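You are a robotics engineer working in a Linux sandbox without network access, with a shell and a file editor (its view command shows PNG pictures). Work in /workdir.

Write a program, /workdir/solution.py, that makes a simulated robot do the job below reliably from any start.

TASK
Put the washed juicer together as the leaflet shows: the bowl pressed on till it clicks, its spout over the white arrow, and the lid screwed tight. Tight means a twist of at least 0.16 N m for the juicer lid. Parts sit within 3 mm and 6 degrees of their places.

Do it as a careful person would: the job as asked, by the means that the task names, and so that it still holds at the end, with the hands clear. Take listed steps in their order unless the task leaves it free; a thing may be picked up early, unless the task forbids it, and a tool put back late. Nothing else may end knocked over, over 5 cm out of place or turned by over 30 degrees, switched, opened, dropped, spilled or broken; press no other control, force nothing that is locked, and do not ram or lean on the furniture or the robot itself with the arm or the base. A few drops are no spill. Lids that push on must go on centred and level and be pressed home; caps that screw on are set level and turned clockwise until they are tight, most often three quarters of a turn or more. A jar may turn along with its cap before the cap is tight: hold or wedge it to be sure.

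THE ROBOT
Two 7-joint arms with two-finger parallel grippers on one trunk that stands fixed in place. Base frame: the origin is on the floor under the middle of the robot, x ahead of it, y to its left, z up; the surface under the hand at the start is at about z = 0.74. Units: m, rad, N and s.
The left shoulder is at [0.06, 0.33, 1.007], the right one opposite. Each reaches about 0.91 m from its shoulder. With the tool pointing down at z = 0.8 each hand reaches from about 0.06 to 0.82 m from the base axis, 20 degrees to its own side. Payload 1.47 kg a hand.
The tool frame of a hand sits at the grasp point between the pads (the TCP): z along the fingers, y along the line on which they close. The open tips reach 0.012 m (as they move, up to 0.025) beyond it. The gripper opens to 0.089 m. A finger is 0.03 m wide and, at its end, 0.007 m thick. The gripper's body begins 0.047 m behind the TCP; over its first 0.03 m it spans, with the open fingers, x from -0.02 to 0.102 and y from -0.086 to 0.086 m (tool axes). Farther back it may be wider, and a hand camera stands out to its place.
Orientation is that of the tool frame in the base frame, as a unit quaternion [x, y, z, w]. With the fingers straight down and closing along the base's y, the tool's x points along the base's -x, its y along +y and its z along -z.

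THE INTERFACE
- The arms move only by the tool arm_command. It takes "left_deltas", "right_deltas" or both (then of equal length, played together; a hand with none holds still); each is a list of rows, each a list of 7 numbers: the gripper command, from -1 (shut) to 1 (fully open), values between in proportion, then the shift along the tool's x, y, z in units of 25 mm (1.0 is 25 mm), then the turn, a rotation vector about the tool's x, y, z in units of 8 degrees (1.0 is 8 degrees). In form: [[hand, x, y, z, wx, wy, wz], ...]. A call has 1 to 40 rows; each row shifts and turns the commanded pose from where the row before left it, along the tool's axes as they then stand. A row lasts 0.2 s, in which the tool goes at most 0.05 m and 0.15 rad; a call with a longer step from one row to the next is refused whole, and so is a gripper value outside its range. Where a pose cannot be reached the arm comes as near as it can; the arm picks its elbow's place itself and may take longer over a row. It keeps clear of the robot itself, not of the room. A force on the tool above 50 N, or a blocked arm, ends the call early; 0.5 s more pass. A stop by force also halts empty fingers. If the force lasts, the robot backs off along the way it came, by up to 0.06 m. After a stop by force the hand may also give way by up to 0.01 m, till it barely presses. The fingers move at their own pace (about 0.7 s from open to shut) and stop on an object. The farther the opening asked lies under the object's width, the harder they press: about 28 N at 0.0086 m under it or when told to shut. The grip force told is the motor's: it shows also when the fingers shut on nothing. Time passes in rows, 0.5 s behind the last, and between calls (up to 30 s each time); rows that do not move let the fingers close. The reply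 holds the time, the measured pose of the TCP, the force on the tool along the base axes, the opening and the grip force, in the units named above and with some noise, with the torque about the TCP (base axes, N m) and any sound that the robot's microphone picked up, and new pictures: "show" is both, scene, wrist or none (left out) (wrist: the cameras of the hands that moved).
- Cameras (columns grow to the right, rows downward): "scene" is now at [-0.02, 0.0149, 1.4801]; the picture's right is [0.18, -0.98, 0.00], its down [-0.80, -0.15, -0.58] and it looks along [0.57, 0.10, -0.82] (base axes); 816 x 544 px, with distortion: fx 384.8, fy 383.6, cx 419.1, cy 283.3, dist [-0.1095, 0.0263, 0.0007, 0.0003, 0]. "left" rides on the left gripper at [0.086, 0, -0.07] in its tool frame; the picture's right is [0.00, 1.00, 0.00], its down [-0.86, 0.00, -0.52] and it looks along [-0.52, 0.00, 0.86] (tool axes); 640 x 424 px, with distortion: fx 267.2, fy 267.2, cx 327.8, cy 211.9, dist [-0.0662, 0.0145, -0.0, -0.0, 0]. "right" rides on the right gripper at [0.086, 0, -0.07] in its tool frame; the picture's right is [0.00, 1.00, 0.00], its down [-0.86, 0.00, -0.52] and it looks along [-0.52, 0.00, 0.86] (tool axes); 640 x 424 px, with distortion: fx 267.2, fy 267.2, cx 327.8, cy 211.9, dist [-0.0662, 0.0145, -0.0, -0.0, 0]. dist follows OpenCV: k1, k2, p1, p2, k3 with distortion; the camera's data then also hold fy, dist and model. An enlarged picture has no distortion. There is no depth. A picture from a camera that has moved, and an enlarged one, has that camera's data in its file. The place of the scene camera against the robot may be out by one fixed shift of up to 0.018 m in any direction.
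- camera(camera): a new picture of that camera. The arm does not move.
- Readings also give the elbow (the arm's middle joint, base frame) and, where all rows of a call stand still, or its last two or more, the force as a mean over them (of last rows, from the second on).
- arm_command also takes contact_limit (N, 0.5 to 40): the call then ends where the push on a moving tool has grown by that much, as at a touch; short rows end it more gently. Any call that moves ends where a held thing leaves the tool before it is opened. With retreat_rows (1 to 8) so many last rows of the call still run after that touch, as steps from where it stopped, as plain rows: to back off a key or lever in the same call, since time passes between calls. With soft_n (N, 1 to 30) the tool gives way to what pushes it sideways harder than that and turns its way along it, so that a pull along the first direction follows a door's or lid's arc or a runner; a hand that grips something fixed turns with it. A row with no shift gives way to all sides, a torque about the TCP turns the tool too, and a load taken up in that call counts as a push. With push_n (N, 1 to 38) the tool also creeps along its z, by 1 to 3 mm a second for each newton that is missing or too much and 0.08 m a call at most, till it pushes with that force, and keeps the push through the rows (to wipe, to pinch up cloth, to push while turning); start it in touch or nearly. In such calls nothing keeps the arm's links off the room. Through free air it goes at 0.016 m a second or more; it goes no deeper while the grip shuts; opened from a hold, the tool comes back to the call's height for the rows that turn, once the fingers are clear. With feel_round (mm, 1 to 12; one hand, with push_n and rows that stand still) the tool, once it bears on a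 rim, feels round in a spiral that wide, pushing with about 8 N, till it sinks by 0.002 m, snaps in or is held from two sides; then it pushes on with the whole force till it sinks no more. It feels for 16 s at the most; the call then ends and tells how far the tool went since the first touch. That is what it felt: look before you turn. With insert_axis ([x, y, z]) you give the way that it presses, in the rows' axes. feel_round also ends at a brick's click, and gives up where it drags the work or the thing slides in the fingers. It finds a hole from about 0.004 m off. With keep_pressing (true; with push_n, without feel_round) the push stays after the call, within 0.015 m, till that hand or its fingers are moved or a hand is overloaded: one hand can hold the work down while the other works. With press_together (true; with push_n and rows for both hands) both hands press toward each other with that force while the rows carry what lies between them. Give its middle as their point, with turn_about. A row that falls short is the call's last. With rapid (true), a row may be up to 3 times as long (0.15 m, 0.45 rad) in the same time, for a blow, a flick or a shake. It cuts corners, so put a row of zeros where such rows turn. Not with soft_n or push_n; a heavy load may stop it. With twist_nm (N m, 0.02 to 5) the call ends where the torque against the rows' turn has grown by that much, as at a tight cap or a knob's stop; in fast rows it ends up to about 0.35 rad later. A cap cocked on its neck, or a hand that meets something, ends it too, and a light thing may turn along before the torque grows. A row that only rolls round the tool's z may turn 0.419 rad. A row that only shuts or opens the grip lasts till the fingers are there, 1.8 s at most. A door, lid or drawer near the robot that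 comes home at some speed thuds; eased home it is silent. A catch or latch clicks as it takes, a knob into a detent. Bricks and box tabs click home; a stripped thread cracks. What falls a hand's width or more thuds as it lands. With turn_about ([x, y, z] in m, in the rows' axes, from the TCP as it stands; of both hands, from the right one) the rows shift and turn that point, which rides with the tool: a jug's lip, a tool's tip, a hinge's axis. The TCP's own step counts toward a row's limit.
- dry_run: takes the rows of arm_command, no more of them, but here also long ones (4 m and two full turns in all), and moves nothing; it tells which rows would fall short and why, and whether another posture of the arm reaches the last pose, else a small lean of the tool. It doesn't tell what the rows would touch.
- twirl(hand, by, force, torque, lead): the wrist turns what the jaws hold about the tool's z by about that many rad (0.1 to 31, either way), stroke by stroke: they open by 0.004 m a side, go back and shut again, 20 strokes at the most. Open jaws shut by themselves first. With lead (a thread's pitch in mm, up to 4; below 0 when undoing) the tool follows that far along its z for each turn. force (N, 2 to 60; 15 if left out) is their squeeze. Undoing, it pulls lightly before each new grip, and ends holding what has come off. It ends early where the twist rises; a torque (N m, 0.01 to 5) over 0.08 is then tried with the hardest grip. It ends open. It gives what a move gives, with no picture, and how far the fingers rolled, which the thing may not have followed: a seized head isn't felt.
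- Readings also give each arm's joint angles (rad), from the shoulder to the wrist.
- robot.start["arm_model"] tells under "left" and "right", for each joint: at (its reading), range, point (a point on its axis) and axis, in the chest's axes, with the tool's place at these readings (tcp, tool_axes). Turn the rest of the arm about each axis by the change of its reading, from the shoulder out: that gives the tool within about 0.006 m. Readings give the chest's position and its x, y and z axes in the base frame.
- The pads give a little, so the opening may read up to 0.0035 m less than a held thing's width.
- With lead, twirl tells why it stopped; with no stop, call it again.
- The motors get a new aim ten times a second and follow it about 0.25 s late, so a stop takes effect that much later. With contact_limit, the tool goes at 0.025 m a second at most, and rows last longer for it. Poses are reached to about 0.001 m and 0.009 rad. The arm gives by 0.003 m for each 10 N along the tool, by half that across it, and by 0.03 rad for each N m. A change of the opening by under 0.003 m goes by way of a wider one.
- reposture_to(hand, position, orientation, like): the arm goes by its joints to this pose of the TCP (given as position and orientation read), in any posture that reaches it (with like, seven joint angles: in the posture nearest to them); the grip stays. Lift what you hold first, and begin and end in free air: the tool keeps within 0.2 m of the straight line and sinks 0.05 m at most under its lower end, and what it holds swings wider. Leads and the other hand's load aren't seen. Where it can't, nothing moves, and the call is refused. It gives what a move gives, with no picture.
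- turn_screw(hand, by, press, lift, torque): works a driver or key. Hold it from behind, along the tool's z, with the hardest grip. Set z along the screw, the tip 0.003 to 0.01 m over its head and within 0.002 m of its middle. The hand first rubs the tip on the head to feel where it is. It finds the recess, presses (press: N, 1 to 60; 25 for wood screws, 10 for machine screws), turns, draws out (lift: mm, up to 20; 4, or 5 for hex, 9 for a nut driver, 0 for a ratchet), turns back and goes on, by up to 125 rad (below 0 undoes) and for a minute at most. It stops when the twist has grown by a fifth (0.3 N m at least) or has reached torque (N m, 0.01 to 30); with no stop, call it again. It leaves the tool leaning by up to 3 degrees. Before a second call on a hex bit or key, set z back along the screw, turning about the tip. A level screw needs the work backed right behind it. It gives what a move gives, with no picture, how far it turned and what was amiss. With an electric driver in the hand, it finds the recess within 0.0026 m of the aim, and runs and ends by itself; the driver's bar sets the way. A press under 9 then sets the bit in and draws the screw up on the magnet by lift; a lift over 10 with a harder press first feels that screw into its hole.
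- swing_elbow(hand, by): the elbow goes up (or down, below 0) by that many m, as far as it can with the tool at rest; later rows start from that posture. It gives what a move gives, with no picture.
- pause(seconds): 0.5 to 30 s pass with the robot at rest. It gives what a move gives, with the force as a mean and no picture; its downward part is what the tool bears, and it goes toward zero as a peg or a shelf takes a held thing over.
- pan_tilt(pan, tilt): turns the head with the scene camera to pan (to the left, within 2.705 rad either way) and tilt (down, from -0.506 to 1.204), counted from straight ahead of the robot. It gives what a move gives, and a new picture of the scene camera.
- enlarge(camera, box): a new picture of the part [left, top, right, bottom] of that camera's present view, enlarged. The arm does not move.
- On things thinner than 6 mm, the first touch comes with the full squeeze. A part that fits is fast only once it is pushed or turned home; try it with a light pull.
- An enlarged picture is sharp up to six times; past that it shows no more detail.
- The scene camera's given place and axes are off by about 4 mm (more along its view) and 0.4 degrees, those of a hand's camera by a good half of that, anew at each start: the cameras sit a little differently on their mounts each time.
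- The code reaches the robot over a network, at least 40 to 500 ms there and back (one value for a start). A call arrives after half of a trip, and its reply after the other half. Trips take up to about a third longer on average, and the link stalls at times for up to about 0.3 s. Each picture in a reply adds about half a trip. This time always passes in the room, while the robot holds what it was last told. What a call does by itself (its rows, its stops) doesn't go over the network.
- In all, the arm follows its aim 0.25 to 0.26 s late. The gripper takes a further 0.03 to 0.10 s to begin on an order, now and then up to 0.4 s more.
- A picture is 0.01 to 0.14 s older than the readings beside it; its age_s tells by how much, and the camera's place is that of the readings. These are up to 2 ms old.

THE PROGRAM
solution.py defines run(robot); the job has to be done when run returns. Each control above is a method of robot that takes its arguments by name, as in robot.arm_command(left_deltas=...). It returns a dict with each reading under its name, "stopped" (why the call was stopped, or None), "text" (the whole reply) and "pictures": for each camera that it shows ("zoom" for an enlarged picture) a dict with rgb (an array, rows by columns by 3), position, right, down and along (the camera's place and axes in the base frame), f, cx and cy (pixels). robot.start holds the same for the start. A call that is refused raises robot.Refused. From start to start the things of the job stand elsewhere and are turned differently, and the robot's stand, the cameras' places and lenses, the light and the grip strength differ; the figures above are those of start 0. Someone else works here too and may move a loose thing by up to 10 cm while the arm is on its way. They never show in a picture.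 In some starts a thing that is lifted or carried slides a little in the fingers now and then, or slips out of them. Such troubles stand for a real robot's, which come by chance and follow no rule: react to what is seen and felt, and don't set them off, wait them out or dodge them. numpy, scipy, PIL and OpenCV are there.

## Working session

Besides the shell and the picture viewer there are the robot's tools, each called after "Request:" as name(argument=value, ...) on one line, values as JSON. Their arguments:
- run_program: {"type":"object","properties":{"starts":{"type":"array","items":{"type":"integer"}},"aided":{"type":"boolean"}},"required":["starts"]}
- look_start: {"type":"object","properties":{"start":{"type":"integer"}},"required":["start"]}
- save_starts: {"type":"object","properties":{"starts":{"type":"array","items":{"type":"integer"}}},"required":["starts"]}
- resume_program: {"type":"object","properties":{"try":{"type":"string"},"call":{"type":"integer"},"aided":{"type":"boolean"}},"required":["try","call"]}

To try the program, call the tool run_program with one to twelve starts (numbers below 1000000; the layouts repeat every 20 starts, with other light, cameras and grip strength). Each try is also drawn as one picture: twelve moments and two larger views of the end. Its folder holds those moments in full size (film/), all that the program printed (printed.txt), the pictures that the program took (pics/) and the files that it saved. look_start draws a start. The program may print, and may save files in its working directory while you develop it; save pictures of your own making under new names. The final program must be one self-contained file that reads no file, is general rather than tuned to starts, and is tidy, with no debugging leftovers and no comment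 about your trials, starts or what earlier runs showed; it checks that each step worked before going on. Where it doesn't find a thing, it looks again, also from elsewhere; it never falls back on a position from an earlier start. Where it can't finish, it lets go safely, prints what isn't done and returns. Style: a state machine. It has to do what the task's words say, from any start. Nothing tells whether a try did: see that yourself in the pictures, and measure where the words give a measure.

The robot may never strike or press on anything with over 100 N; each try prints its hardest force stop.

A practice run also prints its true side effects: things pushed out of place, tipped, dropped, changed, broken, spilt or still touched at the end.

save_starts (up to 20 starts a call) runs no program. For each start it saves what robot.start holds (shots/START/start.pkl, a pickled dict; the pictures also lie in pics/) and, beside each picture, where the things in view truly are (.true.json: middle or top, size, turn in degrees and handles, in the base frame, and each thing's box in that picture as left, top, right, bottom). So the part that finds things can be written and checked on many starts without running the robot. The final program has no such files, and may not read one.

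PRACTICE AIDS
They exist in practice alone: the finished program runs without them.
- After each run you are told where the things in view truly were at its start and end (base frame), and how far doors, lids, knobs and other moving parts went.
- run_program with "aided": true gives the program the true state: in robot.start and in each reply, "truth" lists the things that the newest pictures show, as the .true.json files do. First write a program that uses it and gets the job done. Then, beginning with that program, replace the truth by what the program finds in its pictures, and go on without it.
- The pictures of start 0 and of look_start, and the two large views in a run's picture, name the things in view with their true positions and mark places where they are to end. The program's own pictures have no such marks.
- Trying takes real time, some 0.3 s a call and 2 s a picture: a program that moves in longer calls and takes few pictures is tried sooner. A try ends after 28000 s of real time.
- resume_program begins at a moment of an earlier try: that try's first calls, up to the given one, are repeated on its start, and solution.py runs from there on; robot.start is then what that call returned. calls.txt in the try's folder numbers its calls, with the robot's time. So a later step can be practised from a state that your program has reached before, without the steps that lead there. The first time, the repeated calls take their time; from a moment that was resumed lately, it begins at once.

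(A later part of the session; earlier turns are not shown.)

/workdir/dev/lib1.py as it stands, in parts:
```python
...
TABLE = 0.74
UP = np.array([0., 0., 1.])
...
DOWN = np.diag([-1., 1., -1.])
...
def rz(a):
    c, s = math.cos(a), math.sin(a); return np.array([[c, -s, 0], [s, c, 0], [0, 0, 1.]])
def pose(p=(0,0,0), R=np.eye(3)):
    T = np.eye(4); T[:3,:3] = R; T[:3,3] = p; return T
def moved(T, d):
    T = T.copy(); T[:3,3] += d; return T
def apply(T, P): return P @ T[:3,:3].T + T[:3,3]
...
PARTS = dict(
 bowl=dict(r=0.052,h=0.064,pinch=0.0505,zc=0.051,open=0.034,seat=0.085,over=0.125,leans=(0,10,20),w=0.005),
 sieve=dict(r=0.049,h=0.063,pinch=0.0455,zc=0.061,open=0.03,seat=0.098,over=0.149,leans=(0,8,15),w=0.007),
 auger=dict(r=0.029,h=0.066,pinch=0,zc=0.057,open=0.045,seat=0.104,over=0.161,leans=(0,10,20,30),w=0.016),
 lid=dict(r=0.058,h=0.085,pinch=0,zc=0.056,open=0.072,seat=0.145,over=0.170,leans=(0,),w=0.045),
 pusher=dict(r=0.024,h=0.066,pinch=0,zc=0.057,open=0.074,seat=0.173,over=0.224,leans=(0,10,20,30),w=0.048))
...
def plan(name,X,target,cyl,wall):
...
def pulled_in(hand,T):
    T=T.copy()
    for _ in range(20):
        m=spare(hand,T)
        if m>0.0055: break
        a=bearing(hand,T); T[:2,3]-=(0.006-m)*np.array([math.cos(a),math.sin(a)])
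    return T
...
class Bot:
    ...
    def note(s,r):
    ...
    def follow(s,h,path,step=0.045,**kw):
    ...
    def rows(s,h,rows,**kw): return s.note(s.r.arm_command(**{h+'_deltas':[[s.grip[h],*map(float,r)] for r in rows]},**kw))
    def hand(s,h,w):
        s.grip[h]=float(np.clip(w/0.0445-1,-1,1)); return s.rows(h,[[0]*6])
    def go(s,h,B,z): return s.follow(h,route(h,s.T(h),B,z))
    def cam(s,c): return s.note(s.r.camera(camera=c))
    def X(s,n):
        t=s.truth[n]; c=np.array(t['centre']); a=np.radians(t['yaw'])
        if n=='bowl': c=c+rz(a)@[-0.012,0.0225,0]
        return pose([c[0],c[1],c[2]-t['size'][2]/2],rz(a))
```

Request:
run_program(starts=[14], aided=true)

```text
start 14: the program ran to its end; ended at 73 s after 20 calls; force stops 0; side effects: none; picture: runs/014_start14/film.png
truly, at the start (base frame, m): juicer sieve middle [0.7, -0.126, 0.771], turned 95.0 degrees; juicer auger middle [0.448, -0.184, 0.773], turned -107.0 degrees; juicer pusher middle [0.703, -0.226, 0.773], turned -114.0 degrees; juicer bowl middle [0.661, 0.148, 0.772], turned 7.0 degrees; juicer lid middle [0.486, 0.128, 0.782], turned -37.0 degrees; juicer motor middle [0.57, -0.075, 0.802], turned -90.0 degrees; blue bottle hood middle [0.465, 0.315, 0.762], turned 90.0 degrees; pink bottle hood middle [0.555, 0.315, 0.762], turned 90.0 degrees
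truly, at the end (base frame, m): juicer sieve middle [0.7, -0.126, 0.771], turned 95.0 degrees; juicer auger middle [0.448, -0.184, 0.773], turned -107.0 degrees; juicer pusher middle [0.703, -0.226, 0.773], turned -114.0 degrees; juicer bowl middle [0.661, 0.148, 0.772], turned 7.0 degrees; juicer lid middle [0.486, 0.128, 0.782], turned -37.0 degrees; mineral cartridge middle [0.605, -0.725, 0.785], turned 90.0 degrees; baby bottle caddy middle [0.595, 0.625, 0.76], turned -90.0 degrees; yellow bottle collar middle [0.455, 0.405, 0.751], turned 90.0 degrees; sediment cartridge middle [0.655, -0.655, 0.785], turned 90.0 degrees; blue baby bottle middle [0.465, 0.925, 0.8], turned -130.0 degrees; filter seal middle [0.53, -0.865, 0.76], turned 90.0 degrees; blue bottle collar middle [0.545, 0.405, 0.751], turned 90.0 degrees; pink baby bottle middle [0.55, 0.925, 0.8], turned 90.0 degrees; blue bottle hood middle [0.465, 0.315, 0.762], turned 90.0 degrees
, 'foot_top_z': [0.74, 0.806]}, {'name': 'juicer pusher', 'centre': [0.703, -0.226, 0.773], 'size': [0.048, 0.048, 0.066], 'yaw': -114.0, 'tilt': 0, 'foot_top_z': [0.74, 0.806]}, {'name': 'juicer bowl', 'centre': [0.661, 0.148, 0.772], 'size': [0.128, 0.149, 0.064], 'yaw': 7.0, 'tilt': 0, 'foot_top_z': [0.74, 0.804]}, {'name': 'juicer lid', 'centre': [0.486, 0.128, 0.782], 'size': [0.116, 0.116, 0.085], 'yaw': -37.0, 'tilt': 0, 'foot_top_z': [0.74, 0.825]}, {'name': 'juicer motor', 'centre': [0.57, -0.075, 0.802], 'size': [0.126, 0.126, 0.125], 'yaw': -90.0, 'tilt': 0, 'foot_top_z': [0.74, 0.865]}, {'name': 'mineral cartridge', 'centre': [0.605, -0.725, 0.785], 'size': [0.036, 0.036, 0.09], 'yaw': 90.0, 'tilt': 0, 'foot_top_z': [0.74, 0.83]}, {'name': 'sediment cartridge', 'centre': [0.655, -0.655, 0.785], 'size': [0.036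, 0.036, 0.09], 'yaw': 90.0, 'tilt': 0, 'foot_top_z': [0.74, 0.83]}, {'name': 'juicer leaflet', 'centre': [0.886, -0.073, 0.873], 'size': [0.42, 0.193, 0.265], 'yaw': -96.0, 'tilt': 0, 'foot_top_z': [0.74, 1.005]}, {'name': 'filter seal', 'centre': [0.53, -0.865, 0.76], 'size': [0.056, 0.056, 0.004], 'yaw': 90.0, 'tilt': 0, 'foot_top_z': [0.758, 0.762]}], 'pictures': {}}
park left 40.5 [0.356 0.622 1.063] roll -0.01 q [-2.3   0.87  2.07  1.94 -0.74  1.68  0.64] elb [-0.05  0.52  1.21] []
go right 44.4 [ 0.453 -0.201  0.979] roll -0.0 q [ 1.15 -0.26 -0.76  2.2  -0.2   1.15  0.17] elb [ 0.08 -0.38  1.3 ] []
go right 48.8 [ 0.401 -0.001  0.948] roll 2.0 q [ 1.57  0.04 -0.81  2.06  0.04  1.05 -2.03] elb [ 0.1  -0.28  1.3 ] []
go right 55.8 [0.617 0.03  0.952] roll -2.0 q [ 1.08  1.01 -1.14  0.98  0.88  1.58  1.66] elb [ 0.22 -0.12  1.14] []
go right 59.1 [ 0.651 -0.298  0.952] roll 0.0 q [ 0.83  0.7  -1.1   1.49  0.63  1.34 -0.37] elb [ 0.23 -0.21  1.22] []
go right 62.0 [ 0.402 -0.3    0.946] roll -0.01 q [ 2.16  0.72 -2.22  2.47  0.59  1.22 -0.51] elb [-0.   -0.16  1.25] []
go right 66.1 [0.5   0.15  0.951] roll 1.0 q [ 1.3   0.84 -0.86  1.08  0.61  1.46 -1.28] elb [ 0.16 -0.11  1.18] []
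park right 72.3 [ 0.358 -0.621  1.056] roll 0.01 q [ 1.6   0.27 -2.48  2.    0.18  1.36 -0.16] elb [ 0.09 -0.29  1.3 ] []
{'position': array([-0.0166,  0.0075,  1.4829]), 'right': array([ 0.0872, -0.9962,  0.    ]), 'down': array([-0.7952, -0.0696, -0.6023]), 'along': array([ 0.6   ,  0.0525, -0.7983]), 'f': 838.2, 'cx': 308.9, 'cy': 315.2, 'age_s': 0.048} (542, 816, 3) ['stopped', 'text', '2.25 times; it has an f, cx and cy of its own', 'truth', 'pictures']
```

```bash
cd /workdir; cut -c1-900 runs/014_start14/printed.txt | head -30 | sed 's/.truth.*//'
```

```text
start left 0.0 [0.381 0.088 1.09 ] roll -2.5 q [ 0.67 -0.26 -0.02  1.96 -0.    1.44 -2.49] elb [0.04 0.34 1.3 ] []
tion: [0.0, 1.0, 0.0, 0.0]
right_force: [-0.6, -0.1, 0.9]
right_wrist_torque: [0.05, 0.02, 0.0]
right_grip_width: 0.0889
right_gripper_force: 0.0
right_joint angles: [1.129, -0.539, -0.435, 1.99, -0.218, 1.648, -2.409]
right_elbow: [0.0346, -0.4394, 1.2845]
chest position: [0.0002, 0.0001, 1.0068]
chest axes: [[1.0, 0.0001, 0.0], [-0.0001, 1.0, 0.0], [0.0, 0.0, 1.0]]
head pan, tilt: [0.087, 0.925]
park left 3.7 [0.36 0.62 1.06] roll 0.0 q [-0.78 -0.21  0.01  2.    0.    1.36  0.  ] elb [0.05 0.32 1.31] []
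start right 3.7 [ 0.35  -0.175  1.138] roll 2.65 q [ 1.13 -0.54 -0.44  1.99 -0.22  1.65 -2.41] elb [ 0.03 -0.44  1.28] []

park right 7.8 [ 0.36 -0.62  1.06] roll 0.0 q [ 0.59 -0.56 -1.06  1.97 -0.48  1.48  0.42] elb [-0.02 -0.44  1.27] []
go left 12.2 [0.45  0.201 0.979] roll -0.0 q [-0.25 -0.24  0.53  2.22  0.13  1.13 -0.11] elb [0.04 0.3  1.3 ] []
go left 15.4 [ 0.4   -0.001  0.951] roll 2.0 q [-0.24  0.06  1.03  2.05 -0.06  1.06  2.05] elb [0.11 0.3  1.3 ] []
go left 21.8 [ 0.62  -0.031  0.949] roll -2.0 q [ 0.07  1.03  1.18  0.95 -0.92  1.6  -1.65] elb [0.32 0.26 1.14] []
go left 26.5 [0.65  0.302 0.951] roll -0.0 q [-0.68  0.64  1.01  1.5  -0.56  1.31  0.33] elb [0.24 0.42 1.23] []
go left 29.3 [0.4   0.3   0.949] roll -0.0 q [-2.08  0.67  2.29  2.48 -0.52  1.19  0.45] elb [0.02 0.48 1.26] []
go left 33.6 [ 0.5   -0.151  0.946] roll 1.0 q [-1.92 -0.79  2.45  1.11  0.48  1.4   0.78] elb [0.17 0.12 1.18] []
{'stopped': None, 'text': 'left hand would fall short: row 2, 3 (row 2: the arm is stretched; short by 0.235 m and 0.0 rad; another posture of the arm reaches the last pose)', 'left hand would fall short': 'row 2, 3 (row 2: the arm is stretched; short by 0.235 m and 0.0 rad; another posture of the arm reaches the last pose)', 
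{'stopped': None, 'text': 'every row is in reach', 'every row is in reach': '', 
park left 40.5 [0.356 0.622 1.063] roll -0.01 q [-2.3   0.87  2.07  1.94 -0.74  1.68  0.64] elb [-0.05  0.52  1.21] []
go right 44.4 [ 0.453 -0.201  0.979] roll -0.0 q [ 1.15 -0.26 -0.76  2.2  -0.2   1.15  0.17] elb [ 0.08 -0.38  1.3 ] []
go right 48.8 [ 0.401 -0.001  0.948] roll 2.0 q [ 1.57  0.04 -0.81  2.06  0.04  1.05 -2.03] elb [ 0.1  -0.28  1.3 ] []
go right 55.8 [0.617 0.03  0.952] roll -2.0 q [ 1.08  1.01 -1.14  0.98  0.88  1.58  1.66] elb [ 0.22 -0.12  1.14] []
go right 59.1 [ 0.651 -0.298  0.952] roll 0.0 q [ 0.83  0.7  -1.1   1.49  0.63  1.34 -0.37] elb [ 0.23 -0.21  1.22] []
go right 62.0 [ 0.402 -0.3    0.946] roll -0.01 q [ 2.16  0.72 -2.22  2.47  0.59  1.22 -0.51] elb [-0.   -0.16  1.25] []
go right 66.1 [0.5   0.15  0.951] roll 1.0 q [ 1.3   0.84 -0.86  1.08  0.61  1.46 -1.28] elb [ 0.16 -0.11  1.18] []
```

View /workdir/runs/014_start14/film.png

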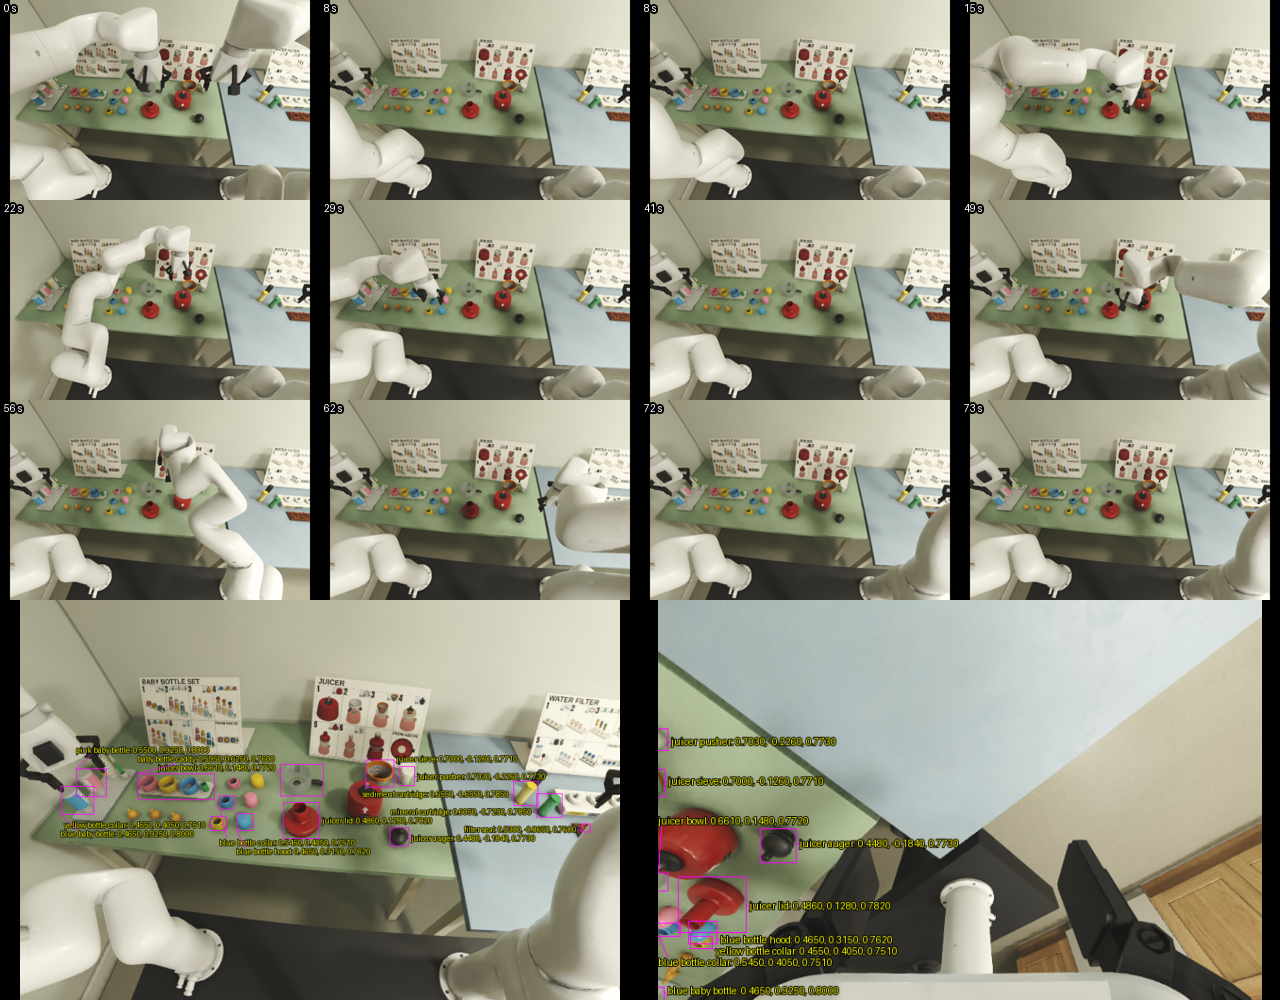

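```bash
cd /workdir; cat > dev/e8.py <<'E'
def run(robot):
    b=Bot(robot); b.held=None; LOG=[]
    def park(h):
        s=1 if h=='left' else -1
        T=pose([0.36,s*0.62,1.06],rz(s*0.77+np.pi)@DOWN)
        if b.last['time']>6: b.go(h,T,1.06)
        b.note(robot.reposture_to(hand=h,position=T[:3,3].tolist(),orientation=Rotation.from_matrix(T[:3,:3]).as_quat().tolist(),like=[-0.78,-0.2,0,2,0,1.36,0]))
    park('left'); park('right'); b.cam('scene'); top=0.125
    for name,P in PARTS.items():
      for attempt in range(3):
        b.held=None
        M=b.X('motor'); X=b.X(name)
        cyl=[[*M[:2,3],0.063,TABLE+top],[*apply(M,np.array([0,-0.085,0]))[:2],0.015,TABLE+(0.12 if name!='bowl' else 0)]]+[[*b.X(n)[:2,3],Q['r'],TABLE+Q['h']] for n,Q in PARTS.items() if n!=name and b.X(n)[2,3]<0.76]
        c,h,G,D,lean,side=plan(name,X,moved(M,P['seat']*UP)@pose(R=rz(np.radians(14))),np.array(cyl),M[0,3]+0.2)
        b.grip[h]=P['open']/0.0445-1
        b.go(h,pulled_in(h,moved(G,0.06*UP)),TABLE+top+0.07); b.cam(h)
        if np.linalg.norm(b.X(name)[:2,3]-X[:2,3])>0.004: park(h); b.cam('scene'); continue
        b.follow(h,[G],step=0.005,contact_limit=3); b.cam(h)
        if np.linalg.norm(b.X(name)[:2,3]-X[:2,3])>0.004: b.go(h,pulled_in(h,moved(G,0.09*UP)),0); park(h); b.cam('scene'); continue
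        b.hand(h,0); b.held=name
        A=moved(D,(P['over']-P['seat']+0.012)*UP)
        b.go(h,A,A[2,3]); b.cam(h)
        for off in ([0.007,0],[0,0.005],[-0.004,0],[0,-0.003],[0.002,0],[0,0]):
            M=b.X('motor'); d=(M-b.X(name))[:3,3]*[1,1,0]+[*off,0]
            T=moved(b.T(h),d); T[2,3]=A[2,3]; b.follow(h,[T]); b.cam(h); e0=np.round((b.X(name)-M)[:2,3]*1000,1)
            T[2,3]=D[2,3]-0.002+(0.005 if name=='bowl' and any(off) else 0)
            r=b.follow(h,[T],step=0.005,contact_limit=4); b.cam(h)
            print(name,e0,'->',np.round((b.X(name)-b.X('motor'))[:3,3]*1000,1),'tilt',b.truth[name]['tilt'],'yaw',b.truth[name]['yaw'],'F',r[h+'_force'],'motor',b.truth['motor']['centre'][:2],bool(r['stopped']))
            if any(off):
                T=b.T(h); T[2,3]=A[2,3]; b.follow(h,[T],step=0.02); b.cam(h)
        T=b.T(h); piv=T[:3,:3].T@(b.X(name)[:3,3]-T[:3,3]); ax=T[:3,:3].T@UP
        def show(tag):
            r=b.last; b.cam(h); print('  ',tag,np.round((b.X(name)-b.X('motor'))[:3,3]*1000,1),'tilt',b.truth[name]['tilt'],'yaw',b.truth[name]['yaw'],'F',r[h+'_force'],'T',r[h+'_wrist_torque'],b.truth['motor']['yaw'],r['stopped'])
        if name=='bowl':
            b.rows(h,[[0]*6]*8,push_n=14,insert_axis=(-ax).tolist()); show('pushed')
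            b.rows(h,[[0,0,0,*(-ax*0.25)]]*7,turn_about=piv.tolist(),twist_nm=0.4); show('turned')
            b.rows(h,[[0]*6]*8,push_n=14,insert_axis=(-ax).tolist()); show('pushed')
            b.follow(h,[moved(b.T(h),0.006*UP)],step=0.001,contact_limit=5); show('pulled')
            b.rows(h,[[0]*6]*8,push_n=14,insert_axis=(-ax).tolist()); show('pushed')
        if name=='auger' and b.X(name)[2,3]>TABLE+P['seat']+0.002:
            b.rows(h,[[0,0,0,*(ax*0.5)]]*8+[[0]*6]*4,push_n=5,turn_about=piv.tolist(),insert_axis=(-ax).tolist()); show('turned')
        b.hand(h,P['w']+0.014); b.go(h,pulled_in(h,moved(b.T(h),0.06*UP)),0); show('end')
        top=P['seat']+P['h']; top=max(top,0.161) if name!='bowl' else top
        park(h); b.cam('scene')
        break
E
cat dev/lib1.py dev/e8.py > solution.py
```

```text
(no output)
```

Request:
run_program(starts=[7], aided=true)

```text
start 7: the program ran to its end; ended at 283 s after 250 calls; force stops 0; side effects: none; picture: runs/015_start7/film.png
truly, at the start (base frame, m): juicer sieve middle [0.625, -0.177, 0.771], turned 44.0 degrees; juicer auger middle [0.406, 0.008, 0.773], turned 43.0 degrees; juicer pusher middle [0.495, -0.214, 0.773], turned 85.0 degrees; juicer bowl middle [0.658, 0.227, 0.772], turned 81.0 degrees; juicer lid middle [0.449, 0.2, 0.782], turned -61.0 degrees; juicer motor middle [0.57, -0.025, 0.802], turned -90.0 degrees; blue bottle hood middle [0.465, 0.365, 0.762], turned 90.0 degrees
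truly, at the end (base frame, m): juicer sieve middle [0.57, -0.024, 0.87], turned 57.0 degrees; juicer pusher middle [0.57, -0.026, 0.953], turned 104.0 degrees; juicer bowl middle [0.552, -0.041, 0.857], turned -76.0 degrees; juicer lid middle [0.57, -0.025, 0.928], turned -76.0 degrees; yellow bottle collar middle [0.455, 0.455, 0.751], turned 90.0 degrees; mineral cartridge middle [0.605, -0.675, 0.785], turned 90.0 degrees; baby bottle caddy middle [0.595, 0.675, 0.76], turned -90.0 degrees; blue bottle collar middle [0.545, 0.455, 0.751], turned 90.0 degrees; filter seal middle [0.53, -0.815, 0.76], turned 90.0 degrees; blue bottle hood middle [0.465, 0.365, 0.762], turned 90.0 degrees; sediment cartridge middle [0.655, -0.605, 0.785], turned 90.0 degrees; pink bottle hood middle [0.555, 0.365, 0.762], turned 90.0 degrees; filter seal middle [0.53, -0.89, 0.76], turned 90.0 degrees; pink bottle collar middle [0.635, 0.455, 0.751], turned 90.0 degrees; blue baby bottle middle [0.465, 0.975, 0.8], turned -130.0 degrees; seal board middle [0.53, -0.89, 0.749], turned -90.0 degrees
76] 90.0 -> [0.53, -0.89, 0.76] 90.0 0 at  None
lid [1. 0.] -> [  0.   0. 146.] tilt 0 yaw -76.0 F [-0.9, 0.2, -1.6] motor [0.57, -0.025] True
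!! MOVED filter seal [0.53, -0.89, 0.76] 90.0 -> [0.53, -0.815, 0.76] 90.0 0 at  226.3
!! MOVED filter seal [0.53, -0.815, 0.76] 90.0 -> [0.53, -0.89, 0.76] 90.0 0 at  226.3
!! MOVED filter seal [0.53, -0.89, 0.76] 90.0 -> [0.53, -0.815, 0.76] 90.0 0 at  227.4
!! MOVED filter seal [0.53, -0.815, 0.76] 90.0 -> [0.53, -0.89, 0.76] 90.0 0 at  227.4
!! MOVED filter seal [0.53, -0.89, 0.76] 90.0 -> [0.53, -0.815, 0.76] 90.0 0 at  None
!! MOVED filter seal [0.53, -0.815, 0.76] 90.0 -> [0.53, -0.89, 0.76] 90.0 0 at  None
   end [  0.   0. 146.] tilt 0 yaw -76.0 F [-0.1, 0.4, 0.9] T [-0.01, -0.01, 0.0] -90.0 None
!! MOVED filter seal [0.53, -0.89, 0.76] 90.0 -> [0.53, -0.815, 0.76] 90.0 0 at  233.2
!! MOVED filter seal [0.53, -0.815, 0.76] 90.0 -> [0.53, -0.89, 0.76] 90.0 0 at  233.2
!! MOVED filter seal [0.53, -0.89, 0.76] 90.0 -> [0.53, -0.815, 0.76] 90.0 0 at  234.1
!! MOVED filter seal [0.53, -0.815, 0.76] 90.0 -> [0.53, -0.89, 0.76] 90.0 0 at  234.1
!! MOVED filter seal [0.53, -0.89, 0.76] 90.0 -> [0.53, -0.815, 0.76] 90.0 0 at  None
!! MOVED filter seal [0.53, -0.815, 0.76] 90.0 -> [0.53, -0.89, 0.76] 90.0 0 at  None
pusher [ 7. -1.] -> [  8.   -1.  230.5] tilt 0 yaw 104.0 F [0.2, -1.0, -0.1] motor [0.57, -0.025] True
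pusher [0. 5.] -> [ -1.    5.  230.5] tilt 0 yaw 104.0 F [-0.9, -1.2, -0.9] motor [0.57, -0.025] True
pusher [-3.  0.] -> [ -2.    0.  225.5] tilt 0 yaw 104.0 F [3.0, -0.8, -0.4] motor [0.57, -0.025] True
pusher [ 1. -3.] -> [  0.   -1.  180.5] tilt 0 yaw 104.0 F [1.3, 2.6, -0.4] motor [0.57, -0.025] True
pusher [2. 1.] -> [  0.    0.  180.5] tilt 0 yaw 104.0 F [-0.3, 0.3, 1.0] motor [0.57, -0.025] True
pusher [0. 0.] -> [  0.    0.  180.5] tilt 0 yaw 104.0 F [0.3, -0.5, 1.0] motor [0.57, -0.025] True
   end [  0.   -1.  180.5] tilt 0 yaw 104.0 F [0.5, 1.1, 0.8] T [0.04, -0.02, 0.0] -90.0 None
!! MOVED filter seal [0.53, -0.89, 0.76] 90.0 -> [0.53, -0.815, 0.76] 90.0 0 at  281.5
!! MOVED filter seal [0.53, -0.815, 0.76] 90.0 -> [0.53, -0.89, 0.76] 90.0 0 at  281.5
!! MOVED filter seal [0.53, -0.89, 0.76] 90.0 -> [0.53, -0.815, 0.76] 90.0 0 at  282.4
!! MOVED filter seal [0.53, -0.815, 0.76] 90.0 -> [0.53, -0.89, 0.76] 90.0 0 at  282.4
!! MOVED filter seal [0.53, -0.89, 0.76] 90.0 -> [0.53, -0.815, 0.76] 90.0 0 at  None
!! MOVED filter seal [0.53, -0.815, 0.76] 90.0 -> [0.53, -0.89, 0.76] 90.0 0 at  None
```

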